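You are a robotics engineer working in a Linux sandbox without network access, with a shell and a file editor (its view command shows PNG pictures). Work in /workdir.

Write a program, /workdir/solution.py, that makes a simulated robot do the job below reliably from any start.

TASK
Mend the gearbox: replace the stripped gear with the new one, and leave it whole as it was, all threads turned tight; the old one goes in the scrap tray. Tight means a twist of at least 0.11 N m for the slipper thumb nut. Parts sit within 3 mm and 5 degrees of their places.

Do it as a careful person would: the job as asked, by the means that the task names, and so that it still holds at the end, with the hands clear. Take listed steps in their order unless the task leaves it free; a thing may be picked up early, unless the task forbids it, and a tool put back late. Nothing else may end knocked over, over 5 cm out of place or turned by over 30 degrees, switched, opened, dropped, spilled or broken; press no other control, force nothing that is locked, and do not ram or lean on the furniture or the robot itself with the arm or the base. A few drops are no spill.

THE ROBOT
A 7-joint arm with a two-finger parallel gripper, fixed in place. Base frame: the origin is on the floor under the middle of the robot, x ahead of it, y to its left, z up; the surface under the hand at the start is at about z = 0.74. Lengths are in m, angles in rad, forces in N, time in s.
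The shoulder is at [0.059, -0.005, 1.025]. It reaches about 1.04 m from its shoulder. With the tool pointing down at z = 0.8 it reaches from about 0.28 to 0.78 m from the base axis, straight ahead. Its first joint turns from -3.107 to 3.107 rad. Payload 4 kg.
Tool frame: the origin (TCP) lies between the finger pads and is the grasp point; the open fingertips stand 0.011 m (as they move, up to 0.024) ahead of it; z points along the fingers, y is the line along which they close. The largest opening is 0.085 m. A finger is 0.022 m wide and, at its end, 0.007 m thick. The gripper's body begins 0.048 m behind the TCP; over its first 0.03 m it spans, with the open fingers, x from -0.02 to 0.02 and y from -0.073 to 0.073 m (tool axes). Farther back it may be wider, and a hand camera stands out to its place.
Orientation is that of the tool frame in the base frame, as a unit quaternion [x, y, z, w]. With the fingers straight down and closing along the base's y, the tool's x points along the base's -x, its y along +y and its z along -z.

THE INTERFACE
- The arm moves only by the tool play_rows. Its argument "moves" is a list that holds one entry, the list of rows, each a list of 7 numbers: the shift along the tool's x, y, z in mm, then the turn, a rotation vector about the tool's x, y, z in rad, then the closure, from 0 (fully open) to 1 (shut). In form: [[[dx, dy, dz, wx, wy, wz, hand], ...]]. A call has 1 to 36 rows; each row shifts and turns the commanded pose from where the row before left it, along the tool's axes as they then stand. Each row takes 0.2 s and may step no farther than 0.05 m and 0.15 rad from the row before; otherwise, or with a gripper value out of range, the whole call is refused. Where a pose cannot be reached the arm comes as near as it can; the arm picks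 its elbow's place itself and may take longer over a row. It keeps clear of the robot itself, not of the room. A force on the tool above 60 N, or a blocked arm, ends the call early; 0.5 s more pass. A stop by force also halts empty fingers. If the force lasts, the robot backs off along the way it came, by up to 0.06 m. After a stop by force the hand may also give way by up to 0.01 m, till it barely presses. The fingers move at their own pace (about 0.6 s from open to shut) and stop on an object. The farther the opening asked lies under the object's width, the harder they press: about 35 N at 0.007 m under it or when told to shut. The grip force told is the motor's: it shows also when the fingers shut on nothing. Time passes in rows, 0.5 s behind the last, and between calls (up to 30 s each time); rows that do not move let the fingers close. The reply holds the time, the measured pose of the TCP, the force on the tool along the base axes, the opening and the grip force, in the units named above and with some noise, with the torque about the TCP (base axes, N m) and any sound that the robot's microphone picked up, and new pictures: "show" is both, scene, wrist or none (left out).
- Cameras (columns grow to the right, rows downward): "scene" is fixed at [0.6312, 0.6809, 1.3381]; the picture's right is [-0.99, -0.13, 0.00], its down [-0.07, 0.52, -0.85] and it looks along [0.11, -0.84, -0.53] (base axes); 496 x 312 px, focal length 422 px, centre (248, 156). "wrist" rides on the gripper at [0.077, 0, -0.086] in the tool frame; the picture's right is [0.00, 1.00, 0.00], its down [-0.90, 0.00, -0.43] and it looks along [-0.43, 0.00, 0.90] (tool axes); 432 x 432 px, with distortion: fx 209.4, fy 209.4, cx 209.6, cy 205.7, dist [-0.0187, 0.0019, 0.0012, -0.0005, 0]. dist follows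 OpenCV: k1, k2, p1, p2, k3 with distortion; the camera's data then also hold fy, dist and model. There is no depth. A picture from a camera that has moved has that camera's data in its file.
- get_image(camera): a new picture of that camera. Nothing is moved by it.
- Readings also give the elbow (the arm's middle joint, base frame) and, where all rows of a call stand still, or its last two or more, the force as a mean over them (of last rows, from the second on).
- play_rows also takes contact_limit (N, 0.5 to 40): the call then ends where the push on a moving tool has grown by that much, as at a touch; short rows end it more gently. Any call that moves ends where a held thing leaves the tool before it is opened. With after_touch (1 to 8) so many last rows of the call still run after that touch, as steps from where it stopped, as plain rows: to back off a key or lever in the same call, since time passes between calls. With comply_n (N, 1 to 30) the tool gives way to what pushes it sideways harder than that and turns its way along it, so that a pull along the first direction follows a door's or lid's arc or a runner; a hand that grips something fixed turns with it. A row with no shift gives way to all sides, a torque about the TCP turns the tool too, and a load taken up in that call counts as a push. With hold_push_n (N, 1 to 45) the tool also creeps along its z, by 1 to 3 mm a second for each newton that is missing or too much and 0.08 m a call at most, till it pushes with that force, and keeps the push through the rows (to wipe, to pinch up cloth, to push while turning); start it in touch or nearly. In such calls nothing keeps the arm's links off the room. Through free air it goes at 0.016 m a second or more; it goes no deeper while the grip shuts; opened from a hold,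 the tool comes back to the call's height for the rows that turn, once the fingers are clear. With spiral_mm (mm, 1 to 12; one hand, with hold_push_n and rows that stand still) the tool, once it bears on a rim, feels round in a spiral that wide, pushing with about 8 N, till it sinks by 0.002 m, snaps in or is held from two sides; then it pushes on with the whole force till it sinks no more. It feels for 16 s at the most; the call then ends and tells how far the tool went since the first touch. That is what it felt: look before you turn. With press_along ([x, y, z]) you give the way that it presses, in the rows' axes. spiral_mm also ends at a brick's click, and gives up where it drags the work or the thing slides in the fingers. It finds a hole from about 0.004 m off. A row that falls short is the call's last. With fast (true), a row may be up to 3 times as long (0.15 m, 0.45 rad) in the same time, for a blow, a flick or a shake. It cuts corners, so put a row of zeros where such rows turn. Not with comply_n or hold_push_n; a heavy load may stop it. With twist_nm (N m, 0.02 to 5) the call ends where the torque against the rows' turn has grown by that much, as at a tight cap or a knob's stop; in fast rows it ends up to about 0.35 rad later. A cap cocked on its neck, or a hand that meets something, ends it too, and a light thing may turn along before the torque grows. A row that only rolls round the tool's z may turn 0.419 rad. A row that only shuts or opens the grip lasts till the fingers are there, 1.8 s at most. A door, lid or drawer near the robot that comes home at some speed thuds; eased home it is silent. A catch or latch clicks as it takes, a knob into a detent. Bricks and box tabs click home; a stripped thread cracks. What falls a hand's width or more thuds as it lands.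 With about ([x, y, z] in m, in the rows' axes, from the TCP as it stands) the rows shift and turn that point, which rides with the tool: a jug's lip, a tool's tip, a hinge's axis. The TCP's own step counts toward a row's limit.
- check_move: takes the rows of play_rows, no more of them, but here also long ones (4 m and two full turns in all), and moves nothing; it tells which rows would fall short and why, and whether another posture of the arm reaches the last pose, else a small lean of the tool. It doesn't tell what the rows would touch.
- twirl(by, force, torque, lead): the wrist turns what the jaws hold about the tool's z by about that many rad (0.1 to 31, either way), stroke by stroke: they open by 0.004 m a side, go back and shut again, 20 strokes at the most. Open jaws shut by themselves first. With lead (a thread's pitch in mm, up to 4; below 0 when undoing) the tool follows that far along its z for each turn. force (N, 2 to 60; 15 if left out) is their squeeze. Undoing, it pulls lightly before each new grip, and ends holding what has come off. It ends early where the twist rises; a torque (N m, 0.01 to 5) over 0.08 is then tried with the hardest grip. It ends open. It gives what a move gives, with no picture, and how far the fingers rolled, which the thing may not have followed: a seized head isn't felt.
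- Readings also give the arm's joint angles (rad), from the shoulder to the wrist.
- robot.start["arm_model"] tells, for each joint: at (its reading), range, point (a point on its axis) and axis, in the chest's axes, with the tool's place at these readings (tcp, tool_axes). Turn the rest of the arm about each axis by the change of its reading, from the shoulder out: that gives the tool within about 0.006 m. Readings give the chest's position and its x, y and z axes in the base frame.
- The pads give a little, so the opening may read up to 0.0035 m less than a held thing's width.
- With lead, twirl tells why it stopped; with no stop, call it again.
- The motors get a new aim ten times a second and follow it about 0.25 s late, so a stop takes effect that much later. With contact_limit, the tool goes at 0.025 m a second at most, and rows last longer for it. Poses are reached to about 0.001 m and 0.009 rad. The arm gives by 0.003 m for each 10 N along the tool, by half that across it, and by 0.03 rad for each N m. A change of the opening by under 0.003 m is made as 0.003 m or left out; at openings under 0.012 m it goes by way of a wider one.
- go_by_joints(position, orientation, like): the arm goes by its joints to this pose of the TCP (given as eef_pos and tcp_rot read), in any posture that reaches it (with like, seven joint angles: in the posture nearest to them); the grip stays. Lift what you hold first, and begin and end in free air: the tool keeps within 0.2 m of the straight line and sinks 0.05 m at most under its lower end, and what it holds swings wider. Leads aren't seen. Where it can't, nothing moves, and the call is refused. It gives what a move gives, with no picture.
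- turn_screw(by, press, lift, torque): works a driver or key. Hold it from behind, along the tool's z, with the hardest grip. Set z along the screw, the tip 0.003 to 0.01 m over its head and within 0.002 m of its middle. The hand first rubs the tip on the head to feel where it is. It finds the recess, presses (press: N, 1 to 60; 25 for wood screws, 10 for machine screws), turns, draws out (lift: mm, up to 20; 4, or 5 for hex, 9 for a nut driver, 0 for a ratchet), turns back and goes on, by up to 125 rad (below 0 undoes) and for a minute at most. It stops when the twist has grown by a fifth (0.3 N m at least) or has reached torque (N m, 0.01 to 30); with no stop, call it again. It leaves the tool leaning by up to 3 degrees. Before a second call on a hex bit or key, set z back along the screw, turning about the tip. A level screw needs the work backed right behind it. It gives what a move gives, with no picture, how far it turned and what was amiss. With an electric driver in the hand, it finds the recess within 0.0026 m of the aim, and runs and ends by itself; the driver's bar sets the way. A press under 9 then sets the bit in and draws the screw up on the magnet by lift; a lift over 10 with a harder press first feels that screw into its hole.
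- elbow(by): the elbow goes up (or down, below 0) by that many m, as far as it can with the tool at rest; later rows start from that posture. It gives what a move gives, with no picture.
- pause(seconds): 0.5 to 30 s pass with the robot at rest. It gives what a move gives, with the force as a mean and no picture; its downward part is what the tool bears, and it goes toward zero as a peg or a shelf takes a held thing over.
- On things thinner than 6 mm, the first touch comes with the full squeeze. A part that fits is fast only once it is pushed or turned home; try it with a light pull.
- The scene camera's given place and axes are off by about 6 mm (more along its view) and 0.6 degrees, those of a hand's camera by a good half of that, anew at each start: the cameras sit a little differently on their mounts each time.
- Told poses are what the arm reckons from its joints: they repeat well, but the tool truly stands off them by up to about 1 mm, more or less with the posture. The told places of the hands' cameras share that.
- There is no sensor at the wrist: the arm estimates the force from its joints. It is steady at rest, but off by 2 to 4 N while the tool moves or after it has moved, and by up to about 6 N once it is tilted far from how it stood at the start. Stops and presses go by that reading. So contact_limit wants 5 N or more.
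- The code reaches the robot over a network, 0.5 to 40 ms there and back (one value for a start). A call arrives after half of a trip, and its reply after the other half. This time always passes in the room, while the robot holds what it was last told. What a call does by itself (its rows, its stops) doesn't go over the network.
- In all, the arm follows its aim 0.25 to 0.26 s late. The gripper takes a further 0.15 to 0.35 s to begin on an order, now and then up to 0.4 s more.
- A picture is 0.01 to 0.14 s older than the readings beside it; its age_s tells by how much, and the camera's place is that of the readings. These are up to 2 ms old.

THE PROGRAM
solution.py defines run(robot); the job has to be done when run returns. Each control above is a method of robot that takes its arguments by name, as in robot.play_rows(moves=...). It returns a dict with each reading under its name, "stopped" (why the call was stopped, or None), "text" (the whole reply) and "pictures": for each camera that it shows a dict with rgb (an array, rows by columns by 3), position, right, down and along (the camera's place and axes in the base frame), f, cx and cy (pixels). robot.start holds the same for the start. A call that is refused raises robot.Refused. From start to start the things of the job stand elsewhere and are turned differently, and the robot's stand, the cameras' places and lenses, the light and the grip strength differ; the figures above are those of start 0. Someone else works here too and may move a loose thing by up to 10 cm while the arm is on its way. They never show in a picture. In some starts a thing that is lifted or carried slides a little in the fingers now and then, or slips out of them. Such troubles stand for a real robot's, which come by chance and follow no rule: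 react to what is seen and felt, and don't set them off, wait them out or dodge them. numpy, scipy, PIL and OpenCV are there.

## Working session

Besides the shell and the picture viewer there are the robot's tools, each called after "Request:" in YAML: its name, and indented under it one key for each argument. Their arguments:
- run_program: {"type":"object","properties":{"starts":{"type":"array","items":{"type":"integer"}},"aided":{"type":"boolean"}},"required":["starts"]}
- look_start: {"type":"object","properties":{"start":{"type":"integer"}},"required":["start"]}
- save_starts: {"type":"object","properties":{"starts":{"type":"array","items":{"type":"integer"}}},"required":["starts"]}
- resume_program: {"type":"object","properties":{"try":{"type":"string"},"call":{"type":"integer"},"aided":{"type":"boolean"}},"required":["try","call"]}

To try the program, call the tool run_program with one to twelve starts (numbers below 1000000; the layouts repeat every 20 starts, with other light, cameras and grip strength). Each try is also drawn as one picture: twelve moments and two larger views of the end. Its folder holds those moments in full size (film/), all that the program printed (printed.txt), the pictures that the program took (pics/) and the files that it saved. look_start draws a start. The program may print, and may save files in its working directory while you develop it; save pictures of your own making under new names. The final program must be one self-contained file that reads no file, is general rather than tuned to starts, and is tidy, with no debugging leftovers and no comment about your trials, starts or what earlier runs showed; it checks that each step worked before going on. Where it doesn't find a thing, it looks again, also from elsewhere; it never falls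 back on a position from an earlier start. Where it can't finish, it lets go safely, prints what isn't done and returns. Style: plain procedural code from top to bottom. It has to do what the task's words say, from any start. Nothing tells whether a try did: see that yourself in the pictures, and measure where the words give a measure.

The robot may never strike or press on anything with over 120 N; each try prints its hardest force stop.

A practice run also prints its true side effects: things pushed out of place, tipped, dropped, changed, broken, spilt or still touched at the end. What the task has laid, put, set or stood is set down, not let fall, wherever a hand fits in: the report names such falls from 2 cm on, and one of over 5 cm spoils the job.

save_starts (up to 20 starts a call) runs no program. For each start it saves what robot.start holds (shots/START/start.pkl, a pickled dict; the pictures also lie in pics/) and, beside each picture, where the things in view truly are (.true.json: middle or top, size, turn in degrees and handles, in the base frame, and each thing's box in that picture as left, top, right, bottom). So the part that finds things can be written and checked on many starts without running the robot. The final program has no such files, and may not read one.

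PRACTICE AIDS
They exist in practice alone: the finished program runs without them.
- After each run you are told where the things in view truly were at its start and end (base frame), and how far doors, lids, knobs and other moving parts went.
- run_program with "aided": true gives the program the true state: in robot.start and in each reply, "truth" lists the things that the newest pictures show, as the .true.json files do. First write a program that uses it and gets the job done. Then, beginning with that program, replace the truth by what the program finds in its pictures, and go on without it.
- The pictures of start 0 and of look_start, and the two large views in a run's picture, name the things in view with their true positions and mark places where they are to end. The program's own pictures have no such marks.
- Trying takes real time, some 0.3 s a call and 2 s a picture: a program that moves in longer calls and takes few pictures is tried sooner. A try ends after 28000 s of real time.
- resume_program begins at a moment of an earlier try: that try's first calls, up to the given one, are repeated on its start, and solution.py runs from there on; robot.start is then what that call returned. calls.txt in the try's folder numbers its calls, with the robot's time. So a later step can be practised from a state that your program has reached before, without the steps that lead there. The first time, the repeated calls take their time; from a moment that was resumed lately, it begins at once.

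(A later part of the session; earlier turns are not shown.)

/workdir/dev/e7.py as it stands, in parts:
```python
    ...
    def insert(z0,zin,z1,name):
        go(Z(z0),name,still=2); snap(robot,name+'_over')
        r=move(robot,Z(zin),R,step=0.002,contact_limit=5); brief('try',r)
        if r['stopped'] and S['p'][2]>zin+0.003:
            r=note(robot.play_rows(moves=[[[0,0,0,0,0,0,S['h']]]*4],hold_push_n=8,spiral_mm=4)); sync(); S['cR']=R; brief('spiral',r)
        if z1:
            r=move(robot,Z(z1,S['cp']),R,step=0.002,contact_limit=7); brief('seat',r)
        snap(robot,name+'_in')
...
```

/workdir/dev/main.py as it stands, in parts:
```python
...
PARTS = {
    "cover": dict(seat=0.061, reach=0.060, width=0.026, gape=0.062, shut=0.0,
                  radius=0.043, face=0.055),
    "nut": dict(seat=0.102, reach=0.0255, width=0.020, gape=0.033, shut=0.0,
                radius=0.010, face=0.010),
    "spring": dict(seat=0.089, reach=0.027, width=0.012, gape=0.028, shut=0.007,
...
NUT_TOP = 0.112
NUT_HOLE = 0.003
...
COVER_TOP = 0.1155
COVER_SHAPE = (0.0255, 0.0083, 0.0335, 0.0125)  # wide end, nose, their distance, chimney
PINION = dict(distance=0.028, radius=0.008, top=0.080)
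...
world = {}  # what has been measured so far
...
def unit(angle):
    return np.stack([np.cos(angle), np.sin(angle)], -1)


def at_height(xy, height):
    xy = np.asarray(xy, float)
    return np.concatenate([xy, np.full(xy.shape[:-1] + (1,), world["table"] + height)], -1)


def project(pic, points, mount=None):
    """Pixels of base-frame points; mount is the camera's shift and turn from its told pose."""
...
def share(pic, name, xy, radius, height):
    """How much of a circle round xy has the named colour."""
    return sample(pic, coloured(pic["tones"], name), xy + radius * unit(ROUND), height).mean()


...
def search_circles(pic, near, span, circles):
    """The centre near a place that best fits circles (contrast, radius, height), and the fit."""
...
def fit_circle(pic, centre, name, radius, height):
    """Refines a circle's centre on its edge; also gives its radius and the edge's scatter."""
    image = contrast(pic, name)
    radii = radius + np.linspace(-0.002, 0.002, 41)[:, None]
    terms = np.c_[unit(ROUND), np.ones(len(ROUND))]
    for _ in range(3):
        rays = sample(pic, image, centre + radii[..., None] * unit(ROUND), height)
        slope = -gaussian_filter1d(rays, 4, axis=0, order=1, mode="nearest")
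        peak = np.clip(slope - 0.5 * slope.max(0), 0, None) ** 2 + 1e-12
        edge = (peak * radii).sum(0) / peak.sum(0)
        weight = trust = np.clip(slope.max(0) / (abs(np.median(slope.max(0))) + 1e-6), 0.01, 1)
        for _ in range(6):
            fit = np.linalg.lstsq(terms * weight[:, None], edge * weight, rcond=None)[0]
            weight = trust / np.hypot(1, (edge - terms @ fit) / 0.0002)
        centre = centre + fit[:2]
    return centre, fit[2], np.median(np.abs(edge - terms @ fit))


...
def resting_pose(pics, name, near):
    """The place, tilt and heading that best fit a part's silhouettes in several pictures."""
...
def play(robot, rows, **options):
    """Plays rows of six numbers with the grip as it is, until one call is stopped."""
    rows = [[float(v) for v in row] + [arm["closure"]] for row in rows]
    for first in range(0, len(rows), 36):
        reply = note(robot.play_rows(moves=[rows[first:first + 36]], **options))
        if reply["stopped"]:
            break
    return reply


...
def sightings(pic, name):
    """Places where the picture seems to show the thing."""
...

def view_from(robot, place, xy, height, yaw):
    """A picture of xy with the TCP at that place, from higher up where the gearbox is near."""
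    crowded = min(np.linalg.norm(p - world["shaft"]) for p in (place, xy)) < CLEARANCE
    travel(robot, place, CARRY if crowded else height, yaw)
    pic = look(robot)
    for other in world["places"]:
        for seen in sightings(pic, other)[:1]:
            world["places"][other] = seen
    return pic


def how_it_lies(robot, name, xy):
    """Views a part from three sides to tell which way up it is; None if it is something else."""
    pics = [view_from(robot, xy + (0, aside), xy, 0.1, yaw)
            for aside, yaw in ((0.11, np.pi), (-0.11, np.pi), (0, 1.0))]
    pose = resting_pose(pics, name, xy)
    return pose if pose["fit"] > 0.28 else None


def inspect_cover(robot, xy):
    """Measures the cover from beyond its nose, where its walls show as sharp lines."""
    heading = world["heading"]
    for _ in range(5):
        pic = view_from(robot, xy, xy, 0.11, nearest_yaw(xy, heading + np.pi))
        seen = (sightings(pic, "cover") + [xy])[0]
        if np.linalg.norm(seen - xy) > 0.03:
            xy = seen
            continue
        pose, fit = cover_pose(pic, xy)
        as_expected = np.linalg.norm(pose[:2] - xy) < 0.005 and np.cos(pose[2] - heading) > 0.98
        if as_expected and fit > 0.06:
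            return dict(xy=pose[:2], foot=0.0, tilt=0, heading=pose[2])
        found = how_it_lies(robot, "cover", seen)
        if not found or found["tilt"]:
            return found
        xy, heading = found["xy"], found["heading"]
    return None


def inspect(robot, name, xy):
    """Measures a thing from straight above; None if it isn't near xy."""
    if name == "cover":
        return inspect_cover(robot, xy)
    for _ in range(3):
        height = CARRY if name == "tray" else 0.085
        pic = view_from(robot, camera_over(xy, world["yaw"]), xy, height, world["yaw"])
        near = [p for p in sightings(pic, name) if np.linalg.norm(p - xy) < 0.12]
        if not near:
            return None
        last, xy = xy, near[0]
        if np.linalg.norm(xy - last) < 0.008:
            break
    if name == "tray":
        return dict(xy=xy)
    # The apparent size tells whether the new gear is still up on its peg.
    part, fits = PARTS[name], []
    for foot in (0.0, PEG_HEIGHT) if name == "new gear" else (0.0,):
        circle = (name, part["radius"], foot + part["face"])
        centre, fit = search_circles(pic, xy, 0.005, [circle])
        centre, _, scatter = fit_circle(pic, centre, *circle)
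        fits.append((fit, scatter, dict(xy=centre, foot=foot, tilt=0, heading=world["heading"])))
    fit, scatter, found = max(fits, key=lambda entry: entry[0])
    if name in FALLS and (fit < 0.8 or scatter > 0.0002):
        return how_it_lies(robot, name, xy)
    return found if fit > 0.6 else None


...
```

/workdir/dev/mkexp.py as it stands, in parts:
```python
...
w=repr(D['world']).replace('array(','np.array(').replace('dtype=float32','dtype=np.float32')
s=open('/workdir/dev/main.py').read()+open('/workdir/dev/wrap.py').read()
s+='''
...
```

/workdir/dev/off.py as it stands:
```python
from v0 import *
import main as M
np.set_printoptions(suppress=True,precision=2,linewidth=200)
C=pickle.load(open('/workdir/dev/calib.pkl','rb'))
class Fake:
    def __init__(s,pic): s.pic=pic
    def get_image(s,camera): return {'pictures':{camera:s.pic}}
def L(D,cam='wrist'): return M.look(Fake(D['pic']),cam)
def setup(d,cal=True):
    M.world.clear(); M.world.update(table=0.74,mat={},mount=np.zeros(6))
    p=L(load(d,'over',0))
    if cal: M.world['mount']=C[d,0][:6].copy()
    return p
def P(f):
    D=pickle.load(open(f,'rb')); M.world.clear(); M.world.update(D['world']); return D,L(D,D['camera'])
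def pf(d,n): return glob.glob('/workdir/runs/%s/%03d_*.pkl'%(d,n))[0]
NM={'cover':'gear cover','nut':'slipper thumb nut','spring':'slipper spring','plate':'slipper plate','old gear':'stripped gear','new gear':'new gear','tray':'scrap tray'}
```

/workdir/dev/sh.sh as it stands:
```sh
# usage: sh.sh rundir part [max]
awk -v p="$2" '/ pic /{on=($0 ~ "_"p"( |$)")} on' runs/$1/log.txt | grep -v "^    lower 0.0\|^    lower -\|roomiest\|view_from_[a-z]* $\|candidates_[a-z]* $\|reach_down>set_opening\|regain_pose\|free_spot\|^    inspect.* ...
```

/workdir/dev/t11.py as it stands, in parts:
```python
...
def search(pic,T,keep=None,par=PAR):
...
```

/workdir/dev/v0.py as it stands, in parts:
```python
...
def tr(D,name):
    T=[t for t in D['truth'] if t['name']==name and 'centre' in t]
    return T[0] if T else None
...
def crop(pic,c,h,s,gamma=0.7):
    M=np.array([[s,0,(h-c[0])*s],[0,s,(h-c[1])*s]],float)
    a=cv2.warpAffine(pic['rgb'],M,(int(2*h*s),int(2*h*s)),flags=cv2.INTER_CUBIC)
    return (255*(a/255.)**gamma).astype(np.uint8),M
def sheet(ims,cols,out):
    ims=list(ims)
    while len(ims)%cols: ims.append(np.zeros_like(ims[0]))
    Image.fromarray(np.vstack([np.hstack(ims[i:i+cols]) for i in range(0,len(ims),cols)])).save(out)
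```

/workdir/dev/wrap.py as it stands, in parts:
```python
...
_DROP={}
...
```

View /workdir/m1.png

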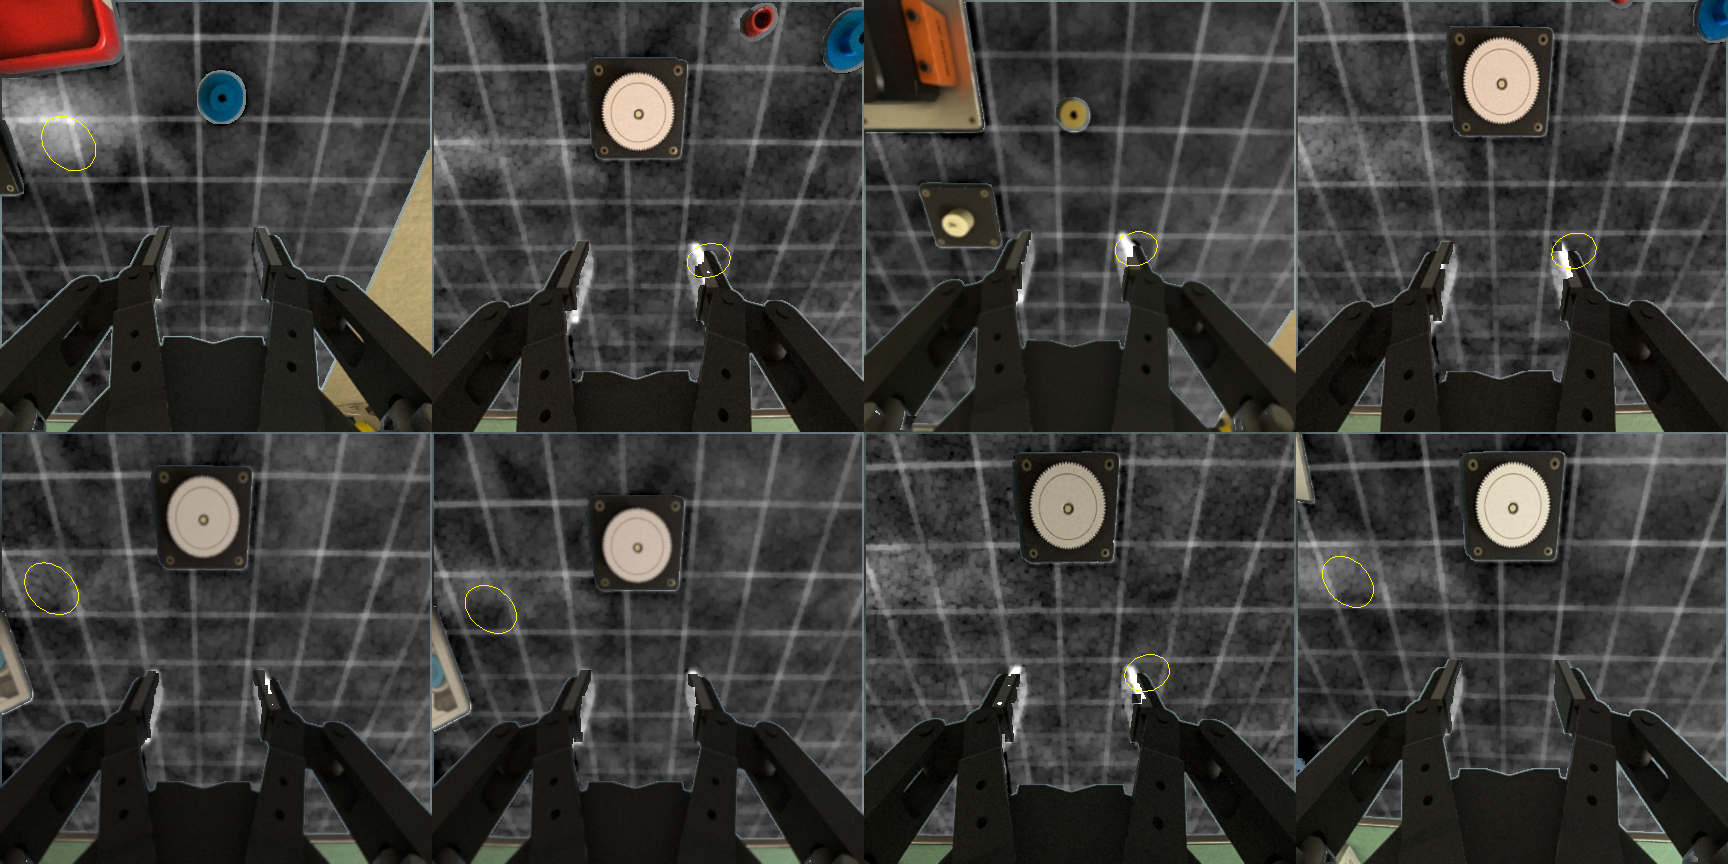

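```bash
cd /workdir; python3 - <<'E'
s=open('dev/main.py').read()
def rep(a,b):
    global s
    assert s.count(a)==1,(s.count(a),a)
    s=s.replace(a,b)
rep('''    for other in world["places"]:
        for seen in sightings(pic, other)[:1]:
            world["places"][other] = seen
    return pic
''','''    for other, last in world["places"].items():
        world["places"][other] = (sightings_near(pic, other, last) + [last])[0]
    return pic
''')
rep('''def view_from(''','''def sightings_near(pic, name, xy):
    return [seen for seen in sightings(pic, name) if np.linalg.norm(seen - xy) < 0.12]


def view_from(''')
rep('''        near = [p for p in sightings(pic, name) if np.linalg.norm(p - xy) < 0.12]
''','''        near = sightings_near(pic, name, xy)
''')
rep('''(sightings(pic, "cover") + [xy])[0]''','''(sightings_near(pic, "cover", xy) + [xy])[0]''')
rep('''    pics = [view_from(robot, xy + (0, aside), xy, 0.1, yaw)
            for aside, yaw in ((0.11, np.pi), (-0.11, np.pi), (0, 1.0))]
    pose = resting_pose(pics, name, xy)
    return pose if pose["fit"] > 0.28 else None
''','''    for _ in range(3):
        pics = [view_from(robot, xy + (0, aside), xy, 0.1, yaw)
                for aside, yaw in ((0.11, np.pi), (-0.11, np.pi), (0, 1.0))]
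        pose = resting_pose(pics, name, xy)
        if pose["fit"] < 0.28:
            break
        if np.linalg.norm(pose["xy"] - xy) < 0.7 * PARTS[name]["radius"]:
            return pose
        xy = pose["xy"]
    return None
''')
open('dev/main.py','w').write(s)
E
cat > dev/x7.py <<'E'
_DROP.update({'cover':.02,'nut':.02,'spring':.015,'plate':.015,'old gear':.015,'new gear':.015,'max':3,'seed':1})
E
cat dev/main.py dev/wrap.py dev/x7.py > solution.py
```

```text
(no output)
```

Request:
run_program:
  starts: [140,141,142,143,144,145,146,147,148,152,154,159]
  aided: true

```text
start 140: the program ran to its end; ended at 1039 s after 422 calls; force stops 0; side effects: none; picture: runs/027_start140/film.png
truly, at the start (base frame, m): new gear middle [0.725, 0.155, 0.761], turned -90.0 degrees; slipper plate middle [0.74, 0.0, 0.823], turned -90.0 degrees; slipper thumb nut middle [0.74, 0.0, 0.847], turned -90.0 degrees; gear cover middle [0.74, -0.008, 0.828], turned -90.0 degrees; stripped gear middle [0.74, 0.0, 0.815], turned -90.0 degrees; scrap tray top [0.73, -0.185, 0.744], turned -90.0 degrees
truly, at the end (base frame, m): new gear middle [0.74, 0.0, 0.815], turned -90.0 degrees; slipper plate middle [0.74, 0.0, 0.823], turned -91.0 degrees; slipper thumb nut middle [0.74, 0.0, 0.847], turned 97.0 degrees; gear cover middle [0.74, -0.008, 0.828], turned -90.0 degrees; stripped gear middle [0.731, -0.185, 0.747], turned 99.0 degrees; scrap tray top [0.73, -0.185, 0.744], turned -90.0 degrees; scrap tray middle [0.73, -0.185, 0.754], turned -90.0 degrees
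DROP 38 cover park [-127.  -44.  182.] [([-77.0, -31.0, 27.0], 0)]
cover: it isn't in the fingers
DROP 76 cover park [-128.  -43.  182.] [([-96.0, -39.0, 27.0], 0)]
cover: it isn't in the fingers
DROP 204 old gear scrap [  -9. -106.  184.] [([-10.0, -99.0, 3.0], 180)]
old gear: it isn't in the fingers
spring: the fingers didn't get hold of it
The gearbox is mended.

start 141: the program ran to its end; ended at 920 s after 349 calls; force stops 0; side effects: none; picture: runs/027_start141/film.png
truly, at the start (base frame, m): new gear middle [0.625, 0.055, 0.761], turned -90.0 degrees; slipper plate middle [0.64, -0.1, 0.823], turned -90.0 degrees; slipper thumb nut middle [0.64, -0.1, 0.847], turned -90.0 degrees; gear cover middle [0.64, -0.108, 0.828], turned -90.0 degrees; stripped gear middle [0.64, -0.1, 0.815], turned -90.0 degrees; scrap tray top [0.63, -0.285, 0.744], turned -90.0 degrees
truly, at the end (base frame, m): new gear middle [0.64, -0.1, 0.815], turned -89.0 degrees; slipper plate middle [0.64, -0.1, 0.823], turned -175.0 degrees; slipper spring middle [0.641, -0.1, 0.835], turned -46.0 degrees; slipper thumb nut middle [0.64, -0.1, 0.847], turned 100.0 degrees; gear cover middle [0.64, -0.108, 0.828], turned -90.0 degrees; stripped gear middle [0.631, -0.285, 0.747], turned -90.0 degrees; scrap tray top [0.63, -0.285, 0.744], turned -90.0 degrees; scrap tray middle [0.63, -0.285, 0.754], turned -90.0 degrees
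DROP 184 plate put_on [  0.   1. 150.] [([-117.0, 7.0, 5.0], 0)]
plate: it isn't in the fingers
DROP 252 spring put_on [-55.  22. 150.] [([-106.0, 42.0, 6.0], 0)]
spring: it isn't in the fingers
The gearbox is mended.

start 142: the program ran to its end; ended at 1393 s after 585 calls; force stops 0; side effects: none; picture: runs/027_start142/film.png
truly, at the start (base frame, m): new gear middle [0.575, 0.055, 0.761], turned -90.0 degrees; slipper plate middle [0.59, -0.1, 0.823], turned -90.0 degrees; slipper thumb nut middle [0.59, -0.1, 0.847], turned -90.0 degrees; gear cover middle [0.59, -0.108, 0.828], turned -90.0 degrees; stripped gear middle [0.59, -0.1, 0.815], turned -90.0 degrees; scrap tray top [0.58, -0.285, 0.744], turned -90.0 degrees
truly, at the end (base frame, m): new gear middle [0.59, -0.1, 0.815], turned -90.0 degrees; slipper plate middle [0.59, -0.1, 0.823], turned -90.0 degrees; slipper spring middle [0.589, -0.099, 0.835], turned -91.0 degrees; slipper thumb nut middle [0.59, -0.1, 0.847], turned 95.0 degrees; gear cover middle [0.59, -0.108, 0.828], turned -91.0 degrees; stripped gear middle [0.58, -0.285, 0.747], turned -90.0 degrees; scrap tray top [0.58, -0.285, 0.744], turned -90.0 degrees; scrap tray middle [0.58, -0.285, 0.754], turned -90.0 degrees; leaflet middle [0.837, -0.196, 0.873], turned -97.0 degrees
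DROP 38 cover park [-109.   41.  182.] [([-182.0, 86.0, 19.0], 114)]
cover: it isn't in the fingers
DROP 118 cover park [-17.   7. 183.] [([-124.0, 19.0, 20.0], 114)]
cover: it isn't in the fingers
cover: it isn't in the fingers
DROP 234 cover park [ -1.   0. 182.] [([-151.0, 56.0, 21.0], 123)]
cover: it isn't in the fingers
The gearbox is mended.

start 143: the program ran to its end; ended at 924 s after 542 calls; force stops 0; side effects: none; picture: runs/027_start143/film.png
truly, at the start (base frame, m): new gear middle [0.725, 0.105, 0.761], turned -90.0 degrees; slipper plate middle [0.74, -0.05, 0.823], turned -90.0 degrees; slipper thumb nut middle [0.74, -0.05, 0.847], turned -90.0 degrees; gear cover middle [0.74, -0.058, 0.828], turned -90.0 degrees; stripped gear middle [0.74, -0.05, 0.815], turned -90.0 degrees; scrap tray top [0.73, -0.235, 0.744], turned -90.0 degrees
truly, at the end (base frame, m): new gear middle [0.702, 0.041, 0.762], turned 150.0 degrees; slipper plate middle [0.57, 0.079, 0.745], turned -90.0 degrees; slipper spring middle [0.567, -0.104, 0.746], turned -90.0 degrees; slipper thumb nut middle [0.625, -0.122, 0.745], turned 135.0 degrees; gear cover middle [0.609, -0.026, 0.767], turned -90.0 degrees; stripped gear middle [0.732, -0.235, 0.747], turned -80.0 degrees; scrap tray top [0.73, -0.235, 0.744], turned -90.0 degrees
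DROP 162 new gear put_on [-13. 156. 150.] [([-44.0, 157.0, 13.0], 28)]
new gear: it isn't in the fingers
new gear: the fingers can't get round it
DROP 204 new gear put_on [-27. 103. 150.] [([-38.0, 87.0, 7.0], 169)]
new gear: it isn't in the fingers
new gear: the fingers didn't get hold of it
new gear: the new gear wasn't found
new gear: the new gear wasn't found
new gear: the new gear wasn't found
new gear: the new gear wasn't found
Stopped: no success with the new gear in 8 tries. Not done: put on the new gear, put on the plate, put on the spring, put on the nut, put on the cover

start 144: the program ran to its end; ended at 1409 s after 812 calls; force stops 0; side effects: gb spur worn was dropped, not set down; picture: runs/027_start144/film.png
truly, at the start (base frame, m): new gear middle [0.725, 0.155, 0.761], turned -90.0 degrees; slipper plate middle [0.74, 0.0, 0.823], turned -90.0 degrees; slipper thumb nut middle [0.74, 0.0, 0.847], turned -90.0 degrees; gear cover middle [0.74, -0.008, 0.828], turned -90.0 degrees; stripped gear middle [0.74, 0.0, 0.815], turned -90.0 degrees; scrap tray top [0.73, -0.185, 0.744], turned -90.0 degrees
truly, at the end (base frame, m): new gear middle [0.725, 0.155, 0.761], turned -90.0 degrees; slipper plate middle [0.568, 0.111, 0.745], turned -90.0 degrees; slipper spring middle [0.587, 0.042, 0.746], turned -90.0 degrees; slipper thumb nut middle [0.633, 0.082, 0.745], turned 134.0 degrees; gear cover middle [0.614, -0.056, 0.767], turned -90.0 degrees; stripped gear middle [0.699, -0.083, 0.761], turned -160.0 degrees; scrap tray top [0.73, -0.185, 0.744], turned -90.0 degrees; scrap tray middle [0.73, -0.185, 0.754], turned -90.0 degrees
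DROP 104 plate park [-174.  104.  151.] [([-167.0, 99.0, 5.0], 0)]
plate: it isn't in the fingers
DROP 153 old gear scrap [  -8. -100.  184.] [([-5.0, -86.0, 7.0], 169)]
old gear: it isn't in the fingers
DROP 182 old gear scrap [ -9. -71. 187.] [([-43.0, -77.0, 9.0], 164)]
old gear: it isn't in the fingers
old gear: the fingers didn't get hold of it
old gear: the old gear wasn't found
old gear: the old gear wasn't found
old gear: the old gear wasn't found
old gear: the old gear wasn't found
old gear: the old gear wasn't found
Stopped: no success with the old gear in 8 tries. Not done: scrap the old gear, put on the new gear, put on the plate, put on the spring, put on the nut, put on the cover

start 145: the program ran to its end; ended at 932 s after 359 calls; force stops 0; side effects: none; picture: runs/027_start145/film.png
truly, at the start (base frame, m): new gear middle [0.625, 0.105, 0.761], turned -90.0 degrees; slipper plate middle [0.64, -0.05, 0.823], turned -90.0 degrees; slipper thumb nut middle [0.64, -0.05, 0.847], turned -90.0 degrees; gear cover middle [0.64, -0.058, 0.828], turned -90.0 degrees; stripped gear middle [0.64, -0.05, 0.815], turned -90.0 degrees; scrap tray top [0.63, -0.235, 0.744], turned -90.0 degrees
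truly, at the end (base frame, m): new gear middle [0.64, -0.05, 0.815], turned -90.0 degrees; slipper plate middle [0.64, -0.05, 0.823], turned -90.0 degrees; slipper spring middle [0.64, -0.051, 0.835], turned -90.0 degrees; slipper thumb nut middle [0.64, -0.05, 0.847], turned 98.0 degrees; gear cover middle [0.64, -0.058, 0.828], turned -89.0 degrees; stripped gear middle [0.63, -0.237, 0.747], turned -90.0 degrees; scrap tray top [0.63, -0.235, 0.744], turned -90.0 degrees; scrap tray middle [0.63, -0.235, 0.754], turned -90.0 degrees
DROP 38 cover park [-134.   17.  182.] [([-93.0, 8.0, 27.0], 0)]
cover: it isn't in the fingers
DROP 78 cover park [-131.  -32.  182.] [([-99.0, -26.0, 27.0], 0)]
cover: it isn't in the fingers
The gearbox is mended.

start 146: the program ran to its end; ended at 581 s after 244 calls; force stops 0; side effects: gb spur worn was dropped, not set down; picture: runs/027_start146/film.png
truly, at the start (base frame, m): new gear middle [0.575, 0.205, 0.761], turned -90.0 degrees; slipper plate middle [0.59, 0.05, 0.823], turned -90.0 degrees; slipper thumb nut middle [0.59, 0.05, 0.847], turned -90.0 degrees; gear cover middle [0.59, 0.042, 0.828], turned -90.0 degrees; stripped gear middle [0.59, 0.05, 0.815], turned -90.0 degrees; scrap tray top [0.58, -0.135, 0.744], turned -90.0 degrees; scrap tray middle [0.58, -0.135, 0.754], turned -90.0 degrees
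truly, at the end (base frame, m): new gear middle [0.575, 0.205, 0.761], turned -90.0 degrees; slipper plate middle [0.404, 0.03, 0.745], turned -90.0 degrees; slipper spring middle [0.498, -0.06, 0.746], turned -90.0 degrees; slipper thumb nut middle [0.466, -0.005, 0.745], turned 135.0 degrees; gear cover middle [0.471, 0.104, 0.767], turned -90.0 degrees; stripped gear middle [0.515, -0.03, 0.743], turned -138.0 degrees; scrap tray top [0.58, -0.135, 0.744], turned -90.0 degrees; scrap tray middle [0.58, -0.135, 0.754], turned -90.0 degrees
DROP 122 old gear scrap [ -9. -71. 185.] [([-63.0, -76.0, 7.0], 10)]
old gear: it isn't in the fingers
old gear: the fingers didn't get hold of it
old gear: the fingers didn't get hold of it
old gear: the fingers didn't get hold of it
old gear: the fingers didn't get hold of it
old gear: the fingers didn't get hold of it
old gear: the fingers didn't get hold of it
old gear: the fingers can't get round it
Stopped: no success with the old gear in 8 tries. Not done: scrap the old gear, put on the new gear, put on the plate, put on the spring, put on the nut, put on the cover

start 147: the program ran to its end; ended at 1038 s after 409 calls; force stops 0; side effects: gb spur worn was dropped, not set down; picture: runs/027_start147/film.png
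truly, at the start (base frame, m): new gear middle [0.675, 0.155, 0.761], turned -90.0 degrees; slipper plate middle [0.69, 0.0, 0.823], turned -90.0 degrees; slipper thumb nut middle [0.69, 0.0, 0.847], turned -90.0 degrees; gear cover middle [0.69, -0.008, 0.828], turned -90.0 degrees; stripped gear middle [0.69, 0.0, 0.815], turned -90.0 degrees; scrap tray top [0.68, -0.185, 0.744], turned -90.0 degrees; scrap tray middle [0.68, -0.185, 0.754], turned -90.0 degrees
truly, at the end (base frame, m): new gear middle [0.69, 0.0, 0.815], turned -81.0 degrees; slipper plate middle [0.69, 0.0, 0.823], turned -90.0 degrees; slipper spring middle [0.691, -0.001, 0.835], turned -162.0 degrees; slipper thumb nut middle [0.69, 0.0, 0.847], turned 98.0 degrees; gear cover middle [0.69, -0.008, 0.828], turned -90.0 degrees; stripped gear middle [0.681, -0.185, 0.747], turned -90.0 degrees; scrap tray top [0.68, -0.185, 0.744], turned -90.0 degrees; scrap tray middle [0.68, -0.185, 0.754], turned -90.0 degrees; leaflet middle [0.866, 0.111, 0.873], turned -86.0 degrees
DROP 83 spring take_off [  0.   0. 149.] [([-0.0, 0.0, 95.0], 0)]
spring: it isn't in the fingers
DROP 97 spring park [-57. -69. 150.] [([-62.0, -85.0, 6.0], 90)]
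spring: it isn't in the fingers
DROP 212 old gear scrap [ -10. -185.  149.] [([-9.0, -159.0, 7.0], 0)]
old gear: it isn't in the fingers
The gearbox is mended.

start 148: the program ran to its end; ended at 993 s after 614 calls; force stops 0; side effects: scrap tray was pushed out of place; gb spur worn was dropped, not set down; scrap tray was dropped, not set down; picture: runs/027_start148/film.png
truly, at the start (base frame, m): new gear middle [0.725, 0.205, 0.761], turned -90.0 degrees; slipper plate middle [0.74, 0.05, 0.823], turned -90.0 degrees; slipper thumb nut middle [0.74, 0.05, 0.847], turned -90.0 degrees; gear cover middle [0.74, 0.042, 0.828], turned -90.0 degrees; stripped gear middle [0.74, 0.05, 0.815], turned -90.0 degrees; scrap tray top [0.635, 0.083, 0.744], turned -84.0 degrees; scrap tray middle [0.635, 0.083, 0.754], turned -84.0 degrees
truly, at the end (base frame, m): slipper plate middle [0.519, 0.106, 0.745], turned -90.0 degrees; slipper thumb nut middle [0.533, 0.036, 0.745], turned 134.0 degrees; gear cover middle [0.59, -0.06, 0.767], turned -90.0 degrees
DROP 118 old gear scrap [ -0.   0. 225.] [([-121.0, 0.0, 7.0], 0)]
old gear: it isn't in the fingers
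DROP 158 old gear scrap [ 40. 370. 186.] [([46.0, 347.0, 7.0], 0)]
old gear: it isn't in the fingers
old gear: the old gear wasn't found
old gear: the old gear wasn't found
old gear: the old gear wasn't found
old gear: the old gear wasn't found
old gear: the old gear wasn't found
old gear: the old gear wasn't found
Stopped: no success with the old gear in 8 tries. Not done: scrap the old gear, put on the new gear, put on the plate, put on the spring, put on the nut, put on the cover

start 152: the program ran to its end; ended at 1145 s after 465 calls; force stops 0; side effects: none; picture: runs/027_start152/film.png
truly, at the start (base frame, m): new gear middle [0.675, 0.155, 0.761], turned -90.0 degrees; slipper plate middle [0.69, 0.0, 0.823], turned -90.0 degrees; slipper thumb nut middle [0.69, 0.0, 0.847], turned -90.0 degrees; gear cover middle [0.69, -0.008, 0.828], turned -90.0 degrees; stripped gear middle [0.69, 0.0, 0.815], turned -90.0 degrees; scrap tray top [0.68, -0.185, 0.744], turned -90.0 degrees; scrap tray middle [0.68, -0.185, 0.754], turned -90.0 degrees
truly, at the end (base frame, m): new gear middle [0.69, 0.0, 0.815], turned -90.0 degrees; slipper plate middle [0.69, 0.0, 0.823], turned -37.0 degrees; slipper spring middle [0.689, 0.0, 0.835], turned -90.0 degrees; slipper thumb nut middle [0.69, 0.0, 0.847], turned 98.0 degrees; gear cover middle [0.69, -0.008, 0.828], turned -89.0 degrees; stripped gear middle [0.681, -0.185, 0.747], turned -90.0 degrees; scrap tray top [0.68, -0.185, 0.744], turned -90.0 degrees; scrap tray middle [0.68, -0.185, 0.754], turned -90.0 degrees
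DROP 38 cover park [-96. -14. 183.] [([-290.0, -160.0, 21.0], 114)]
cover: it isn't in the fingers
DROP 128 cover park [-107.  -49.  182.] [([-140.0, -68.0, 27.0], 0)]
cover: it isn't in the fingers
DROP 250 plate park [-136.   61.  150.] [([-102.0, 43.0, 5.0], 0)]
plate: it isn't in the fingers
The gearbox is mended.

start 154: the program ran to its end; ended at 1118 s after 297 calls; force stops 0; side effects: none; picture: runs/027_start154/film.png
truly, at the start (base frame, m): new gear middle [0.675, 0.205, 0.761], turned -90.0 degrees; slipper plate middle [0.69, 0.05, 0.823], turned -90.0 degrees; slipper thumb nut middle [0.69, 0.05, 0.847], turned -90.0 degrees; gear cover middle [0.69, 0.042, 0.828], turned -90.0 degrees; stripped gear middle [0.69, 0.05, 0.815], turned -90.0 degrees; scrap tray top [0.776, 0.179, 0.744], turned 100.0 degrees
truly, at the end (base frame, m): new gear middle [0.69, 0.05, 0.815], turned -135.0 degrees; slipper plate middle [0.69, 0.05, 0.823], turned -89.0 degrees; slipper spring middle [0.688, 0.051, 0.835], turned -90.0 degrees; slipper thumb nut middle [0.595, -0.045, 0.745], turned 134.0 degrees; gear cover middle [0.558, 0.068, 0.767], turned -90.0 degrees; stripped gear middle [0.776, 0.179, 0.747], turned -90.0 degrees; scrap tray top [0.776, 0.179, 0.744], turned 100.0 degrees; scrap tray middle [0.776, 0.179, 0.754], turned 100.0 degrees
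DROP 84 spring park [ -0.   0. 150.] [([-1.0, -0.0, 95.0], 0)]
spring: it isn't in the fingers
nut: it isn't between the fingers
nut: it isn't between the fingers
nut: it isn't between the fingers
nut: it isn't between the fingers
nut: it isn't between the fingers
nut: it isn't between the fingers
nut: it isn't between the fingers
nut: it isn't between the fingers
Stopped: no success with the nut in 8 tries. Not done: put on the nut, put on the cover

start 159: the program ran to its end; ended at 916 s after 342 calls; force stops 0; side effects: none; picture: runs/027_start159/film.png
truly, at the start (base frame, m): new gear middle [0.625, 0.055, 0.761], turned -90.0 degrees; slipper plate middle [0.64, -0.1, 0.823], turned -90.0 degrees; slipper thumb nut middle [0.64, -0.1, 0.847], turned -90.0 degrees; gear cover middle [0.64, -0.108, 0.828], turned -90.0 degrees; stripped gear middle [0.64, -0.1, 0.815], turned -90.0 degrees; scrap tray top [0.63, -0.285, 0.744], turned -90.0 degrees
truly, at the end (base frame, m): new gear middle [0.64, -0.1, 0.815], turned -90.0 degrees; slipper plate middle [0.64, -0.1, 0.823], turned -91.0 degrees; slipper spring middle [0.64, -0.101, 0.835], turned -90.0 degrees; slipper thumb nut middle [0.64, -0.1, 0.847], turned 100.0 degrees; gear cover middle [0.64, -0.108, 0.828], turned -90.0 degrees; stripped gear middle [0.63, -0.285, 0.747], turned -91.0 degrees; scrap tray top [0.63, -0.285, 0.744], turned -90.0 degrees; scrap tray middle [0.63, -0.285, 0.754], turned -90.0 degrees; leaflet middle [0.819, -0.019, 0.873], turned -91.0 degrees
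DROP 70 nut park [-98.  92. 151.] [([-93.0, 85.0, 5.0], 0)]
nut: it isn't in the fingers
DROP 114 spring park [-122. -102.  150.] [([-93.0, -76.0, 6.0], 0)]
spring: it isn't in the fingers
DROP 171 old gear take_off [  0.   0. 150.] [([-1.0, 1.0, 75.0], 0)]
old gear: it isn't in the fingers
The gearbox is mended.
```

```bash
cd /workdir; sed -n '/== spring put_on/,$p' runs/027_start154/log.txt | grep -v "go_by\|roomiest\|lower -\|lower 0" | sed "s/play_rows//; s/ Tz [-0-9.]*//; s/{'contact_limit': .}//" | cut -c1-330 | head -60
```

```text
== spring put_on
#203  on_gearbox>set_opening  t 512.0 p [0.6884, 0.051, 0.8902] F [0.4, -1.1, 1.5] o 0.0504 g 0.0 
#204 pic 035 wrist on_gearbox_spring 
    on_gearbox False
#208 pic 036 wrist inspect-view_from_spring 
    inspect spring {'xy': [539.3, -17.3], 'foot': 0.0, 'tilt': 0.0, 'heading': -90.1}
#212  pick_up>approach>reach_down>set_opening  t 522.9 p [0.5384, -0.0159, 0.8074] F [3.1, -0.7, -1.3] o 0.0283 g 0.0 
#213  pick_up>approach>reach_down>lower>move  t 525.8 p [0.538, -0.0161, 0.7672] F [0.5, 0.5, 2.0] o 0.0283 g 0.1 
#214  pick_up>grip>set_opening  t 526.9 p [0.538, -0.0161, 0.7672] F [0.8, 0.4, 1.9] o 0.012 g 17.6 
   ahead -1.15 turn -180.0
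#218  put_on>touch_down>move  t 538.4 p [0.6883, 0.0522, 0.855] F [1.7, -3.0, 3.2] o 0.012 g 18.2 ['touch']
    touch_down -1.2
#219  put_on>release>set_opening  t 539.5 p [0.6883, 0.0522, 0.8549] F [1.7, -2.9, 2.6] o 0.0283 g 0.2 
#221  put_on>on_gearbox>set_opening  t 542.0 p [0.6882, 0.0521, 0.8903] F [2.9, -1.0, 0.0] o 0.0504 g 0.0 
#222 pic 037 wrist put_on-on_gearbox_spring ['spring [0.688, 0.051, 0.835] -90.0 0']
    on_gearbox True
== nut put_on
#224  on_gearbox>set_opening  t 543.8 p [0.6882, 0.0521, 0.8903] F [3.0, -1.0, 0.0] o 0.0504 g 0.0 
#225 pic 038 wrist on_gearbox_nut 
    on_gearbox True
#227  take_off>undo_nut>reach_for_nut>reach_down>set_opening  t 546.0 p [0.6882, 0.0521, 0.8903] F [3.1, -1.0, 0.0] o 0.0335 g 0.1 
#228  take_off>undo_nut>reach_for_nut>reach_down>lower>move  t 548.2 p [0.6882, 0.0517, 0.8675] F [1.9, -1.5, 0.8] o 0.0335 g 0.0 
#229 twirl take_off>undo_nut>twirl {'by': -13, 'lead': -0.8, 'force': 30} t 594.5 p [0.6899, 0.0505, 0.8684] F [2.4, 1.2, 1.4] o 0.0112 g 0.1 ['fingers rolled: -4.957', 'strokes: 6', 'stopped: it turns too hard, or the strokes slip, at about 0.26 N m']
   !! #229 take_off it isn't between the fingers [0.6899, 0.0505, 0.8684] 0.0112 0.1 it turns too hard, or the strokes slip, at about 0.26 N m []
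#233  on_gearbox>set_opening  t 604.2 p [0.6899, 0.0497, 0.8904] F [0.7, -0.1, 0.9] o 0.0504 g 0.1 
#234 pic 039 wrist on_gearbox_nut 
    on_gearbox True
#236  take_off>undo_nut>reach_for_nut>reach_down>set_opening  t 606.4 p [0.6899, 0.0497, 0.8904] F [0.8, -0.3, 0.9] o 0.0331 g 0.0 
#237  take_off>undo_nut>reach_for_nut>reach_down>lower>move  t 608.5 p [0.6899, 0.0499, 0.8675] F [0.5, -1.6, 0.4] o 0.0331 g 0.0 
#238 twirl take_off>undo_nut>twirl {'by': -13, 'lead': -0.8, 'force': 30} t 688.5 p [0.6899, 0.0501, 0.8687] F [1.2, -1.2, 0.4] o 0.0112 g 0.1 ['fingers rolled: -8.238', 'strokes: 10', 'stopped: it turns too hard, or the strokes slip, at about 0.17 N m']
   !! #238 take_off it isn't between the fingers [0.6899, 0.0501, 0.8687] 0.0112 0.1 it turns too hard, or the strokes slip, at about 0.17 N m []
#242  on_gearbox>set_opening  t 699.5 p [0.6903, 0.0503, 0.8903] F [-0.1, -2.1, 1.4] o 0.0504 g 0.0 
#243 pic 040 wrist on_gearbox_nut 
    on_gearbox True
#245  take_off>undo_nut>reach_for_nut>reach_down>set_opening  t 701.5 p [0.6903, 0.0502, 0.8903] F [-0.3, -2.1, 1.6] o 0.0331 g 0.0 
#246  take_off>undo_nut>reach_for_nut>reach_down>lower>move  t 703.6 p [0.6892, 0.0496, 0.8673] F [-1.9, -2.3, -0.3] o 0.0331 g 0.1 
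#247 twirl take_off>undo_nut>twirl {'by': -13, 'lead': -0.8, 'force': 30} t 751.5 p [0.69, 0.0503, 0.8683] F [-0.6, -1.4, 1.0] o 0.0112 g 0.0 ['fingers rolled: -5.114', 'strokes: 6', 'stopped: it turns too hard, or the strokes slip, at about 0.19 N m']
   !! #247 take_off it isn't between the fingers [0.69, 0.0503, 0.8683] 0.0112 0.0 it turns too hard, or the strokes slip, at about 0.19 N m []
#251  on_gearbox>set_opening  t 761.7 p [0.6898, 0.0504, 0.8901] F [1.2, -1.6, -0.3] o 0.0504 g 0.1 
#252 pic 041 wrist on_gearbox_nut 
    on_gearbox True
#254  take_off>undo_nut>reach_for_nut>reach_down>set_opening  t 764.1 p [0.6898, 0.0504, 0.8901] F [1.3, -1.5, -0.2] o 0.0331 g 0.0 
#255  take_off>undo_nut>reach_for_nut>reach_down>lower>move  t 766.2 p [0.6895, 0.0499, 0.8676] F [0.9, -0.7, 1.6] o 0.0331 g 0.1 
#256 twirl take_off>undo_nut>twirl {'by': -13, 'lead': -0.8, 'force': 30} t 842.8 p [0.6899, 0.0494, 0.8693] F [0.0, 0.1, -0.3] o 0.0116 g 0.0 ['fingers rolled: -8.535', 'strokes: 9', 'stopped: it turns too hard, or the strokes slip, at about 0.20 N m']
   !! #256 take_off it isn't between the fingers [0.6899, 0.0494, 0.8693] 0.0116 0.0 it turns too hard, or the strokes slip, at about 0.20 N m []
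#260  on_gearbox>set_opening  t 854.8 p [0.6901, 0.0499, 0.8907] F [-1.2, -2.1, -0.8] o 0.0504 g 0.0 
#261 pic 042 wrist on_gearbox_nut 
    on_gearbox True
#263  take_off>undo_nut>reach_for_nut>reach_down>set_opening  t 857.1 p [0.6901, 0.0499, 0.8907] F [-1.3, -2.1, -1.0] o 0.0335 g 0.0 
#264  take_off>undo_nut>reach_for_nut>reach_down>lower>move  t 859.2 p [0.6896, 0.0503, 0.8677] F [0.4, -2.8, -1.6] o 0.0335 g 0.1 
#265 twirl take_off>undo_nut>twirl {'by': -13, 'lead': -0.8, 'force': 30} t 915.8 p [0.6897, 0.0502, 0.8686] F [-0.4, -1.4, 1.2] o 0.0112 g 0.1 ['fingers rolled: -8.046', 'strokes: 6', 'stopped: it turns too hard, or the strokes slip, at about 0.24 N m']
   !! #265 take_off it isn't between the fingers [0.6897, 0.0502, 0.8686] 0.0112 0.1 it turns too hard, or the strokes slip, at about 0.24 N m []
#269  on_gearbox>set_opening  t 925.6 p [0.6895, 0.0505, 0.8906] F [2.0, -1.9, 0.8] o 0.0504 g 0.1 
#270 pic 043 wrist on_gearbox_nut 
    on_gearbox True
#272  take_off>undo_nut>reach_for_nut>reach_down>set_opening  t 927.8 p [0.6895, 0.0505, 0.8906] F [2.1, -1.7, 0.9] o 0.0331 g 0.0 
#273  take_off>undo_nut>reach_for_nut>reach_down>lower>move  t 930.0 p [0.6894, 0.0496, 0.8676] F [2.5, -3.9, 0.6] o 0.0331 g 0.1 
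#274 twirl take_off>undo_nut>twirl {'by': -13, 'lead': -0.8, 'force': 30} t 976.3 p [0.69, 0.0502, 0.8679] F [-1.3, -2.7, 0.8] o 0.0116 g 0.1 ['fingers rolled: -5.131', 'strokes: 6', 'stopped: it turns too hard, or the strokes slip, at about 0.19 N m']
   !! #274 take_off it isn't between the fingers [0.69, 0.0502, 0.8679] 0.0116 0.1 it turns too hard, or the strokes slip, at about 0.19 N m []
#278  on_gearbox>set_opening  t 986.7 p [0.6898, 0.0497, 0.8902] F [-0.7, -1.5, -1.2] o 0.0504 g 0.1 
```

```bash
cd /workdir; echo natural slips:; for d in runs/0{09,10,14,16,18,19,26}_*; do if ! grep -q DROP $d/printed.txt; then grep -H "isn't in the fingers\|slipped\|left the" $d/printed.txt | cut -c6-70; fi; done | awk -F: '{print $2}' | sort | uniq -c; grep -l "left the tool" runs/0{09,10,14,16,18,19,26}_*/log.txt | wc -l; for d in runs/0{09,10,14,16,18,19,26}_*; do grep -q DROP $d/printed.txt && echo -n "$d "; done
```

```text
natural slips:
      1 Stopped
      4 nut
      3 plate
      6 spring
14
runs/018_start45 runs/018_start46 runs/018_start47 runs/018_start48 runs/018_start49 runs/018_start50 runs/018_start51 grep: runs/009_*/log.txt: No such file or directory
grep: runs/019_*/log.txt: No such file or directory
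```

```bash
cd /workdir/dev; cat > t34.py <<'E'
import sys; sys.path.insert(0,'/workdir/dev')
from off import *
from main import *
from multiprocessing import Pool
cv2.setNumThreads(1)
def ev(f):
    D,pic=P(f); sh=M.world['shaft']
    t=tr(D,'slipper thumb nut') if D['truth'] else None
    if not D['truth']: return
    on=bool(t and np.linalg.norm(t['centre'][:2]-sh)<.01)
    circles = [("hole", NUT_HOLE, NUT_TOP), ("nut", PARTS["nut"]["radius"], NUT_TOP)]
    c,fit=search_circles(pic,sh,.005,circles)
    return f,on,fit,search_circles(pic,c,0,circles[:1])[1],search_circles(pic,c,0,circles[1:])[1],share(pic,'nut',sh,.007,NUT_TOP),share(pic,'nut',c,.007,NUT_TOP),share(pic,'spring',sh,.005,.098)
if __name__=='__main__':
    fs=sorted(glob.glob('/workdir/runs/*/*on_gearbox_nut.pkl'))
    with Pool(2) as p: R=[r for r in p.map(ev,fs) if r]
    for on in (0,1):
        A=np.array([r[2:] for r in R if r[1]==on]); print(on,len(A)); print(np.percentile(A,[0,2,10,50,90,98,100],axis=0).T)
    ims=[]
    for r in sorted([r for r in R if not r[1]],key=lambda r:-r[2])[:12:2]+sorted([r for r in R if r[1]],key=lambda r:r[2])[:3]+sorted([r for r in R if r[1]],key=lambda r:r[5])[:3]:
        print(r[0][14:],np.round(r[1:],2)); D,p=P(r[0]); ims.append(crop(D['pic'],project(p,at_height(M.world['shaft'],.105)),45,3)[0])
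    sheet(ims,6,'/workdir/m1.png')
E
python3 t34.py
```

```text
0 68
[[0.34 0.38 0.41 0.49 0.62 0.64 0.64]
 [0.52 0.54 0.57 0.72 0.94 0.98 0.98]
 [0.16 0.18 0.2  0.26 0.32 0.37 0.38]
 [0.   0.   0.   0.   0.   0.24 0.26]
 [0.   0.   0.   0.   0.   0.36 0.38]
 [0.53 0.55 0.63 0.79 0.82 0.83 0.84]]
1 133
[[0.82 0.83 0.86 0.9  0.94 0.96 0.96]
 [0.9  0.92 0.95 0.97 0.98 0.99 0.99]
 [0.72 0.75 0.77 0.82 0.92 0.93 0.94]
 [1.   1.   1.   1.   1.   1.   1.  ]
 [1.   1.   1.   1.   1.   1.   1.  ]
 [0.   0.   0.   0.   0.   0.   0.  ]]
027_start154/039_on_gearbox_nut.pkl [0.   0.64 0.98 0.3  0.   0.   0.67]
027_start154/041_on_gearbox_nut.pkl [0.   0.64 0.98 0.29 0.   0.   0.68]
027_start154/044_on_gearbox_nut.pkl [0.   0.63 0.97 0.3  0.   0.   0.67]
027_start154/043_on_gearbox_nut.pkl [0.   0.63 0.97 0.29 0.   0.   0.55]
014_start32/039_on_gearbox_nut.pkl [0.   0.59 0.91 0.26 0.   0.   0.62]
014_start25/046_on_gearbox_nut.pkl [0.   0.56 0.88 0.24 0.   0.   0.63]
027_start140/027_on_gearbox_nut.pkl [1.   0.82 0.93 0.72 1.   1.   0.  ]
013_start18/012_on_gearbox_nut.pkl [1.   0.82 0.9  0.75 1.   1.   0.  ]
022_start80/079_on_gearbox_nut.pkl [1.   0.83 0.9  0.75 1.   1.   0.  ]
011_start0/012_on_gearbox_nut.pkl [1.   0.89 0.97 0.81 1.   1.   0.  ]
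011_start3/012_on_gearbox_nut.pkl [1.   0.86 0.95 0.76 1.   1.   0.  ]
011_start3/042_put_on-on_gearbox_nut.pkl [1.   0.92 0.96 0.87 1.   1.   0.  ]
```

View /workdir/m1.png

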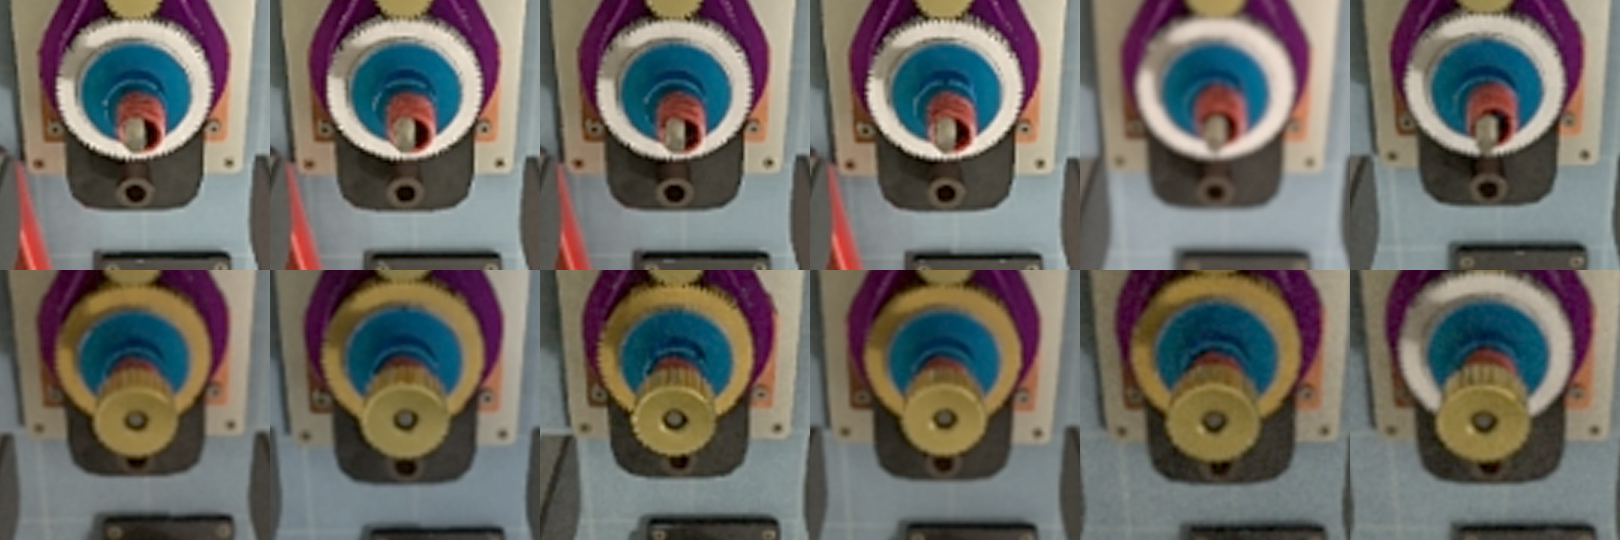

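```bash
cd /workdir/dev; cat > t35.py <<'E'
import sys,re; sys.path.insert(0,'/workdir/dev')
from off import *
from main import *
from multiprocessing import Pool
cv2.setNumThreads(1)
def ev(f):
    D,pic=P(f); shaft=M.world['shaft']
    name=re.search(r'on_gearbox_(\w+)\.pkl',f).group(1).replace('gear',' gear')
    if not D['truth'] or name not in PARTS: return
    t=tr(D,NM[name]); part=PARTS[name]
    on=bool(t and np.linalg.norm(t['centre'][:2]-shaft)<.015 and t['centre'][2]>.8)
    if name=='cover': v=1-share(pic, "purple", shaft + PINION["distance"] * unit(M.world["heading"]), 0.011, PINION["top"])
    else: v=share(pic, name, shaft, 0.82 * part["radius"], part["seat"] + part["face"])
    return name,on,v,f[14:]
if __name__=='__main__':
    fs=sorted(glob.glob('/workdir/runs/*/*on_gearbox_*.pkl'))
    with Pool(2) as p: R=[r for r in p.map(ev,fs) if r]
    for n in PARTS:
        for on in (0,1):
            A=sorted([r for r in R if r[0]==n and r[1]==on],key=lambda r:r[2]); 
            if A: print(n,on,len(A),np.percentile([a[2] for a in A],[0,2,10,50,90,98,100]),[(round(float(a[2]),2),a[3][:16]) for a in (A[:3] if on else A[-3:])])
E
python3 t35.py
```

```text
multiprocessing.pool.RemoteTraceback: 
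"""
Traceback (most recent call last):
  File "/workdir/dev/t35.py", line 8, in ev
    name=re.search(r'on_gearbox_(\w+)\.pkl',f).group(1).replace('gear',' gear')
         ^^^^^^^^^^^^^^^^^^^^^^^^^^^^^^^^^^^^^^^^^^^
AttributeError: 'NoneType' object has no attribute 'group'
"""

The above exception was the direct cause of the following exception:

Traceback (most recent call last):
  File "/workdir/dev/t35.py", line 17, in <module>
    with Pool(2) as p: R=[r for r in p.map(ev,fs) if r]
                                     ~~~~~^^^^^^^
AttributeError: 'NoneType' object has no attribute 'group'
```

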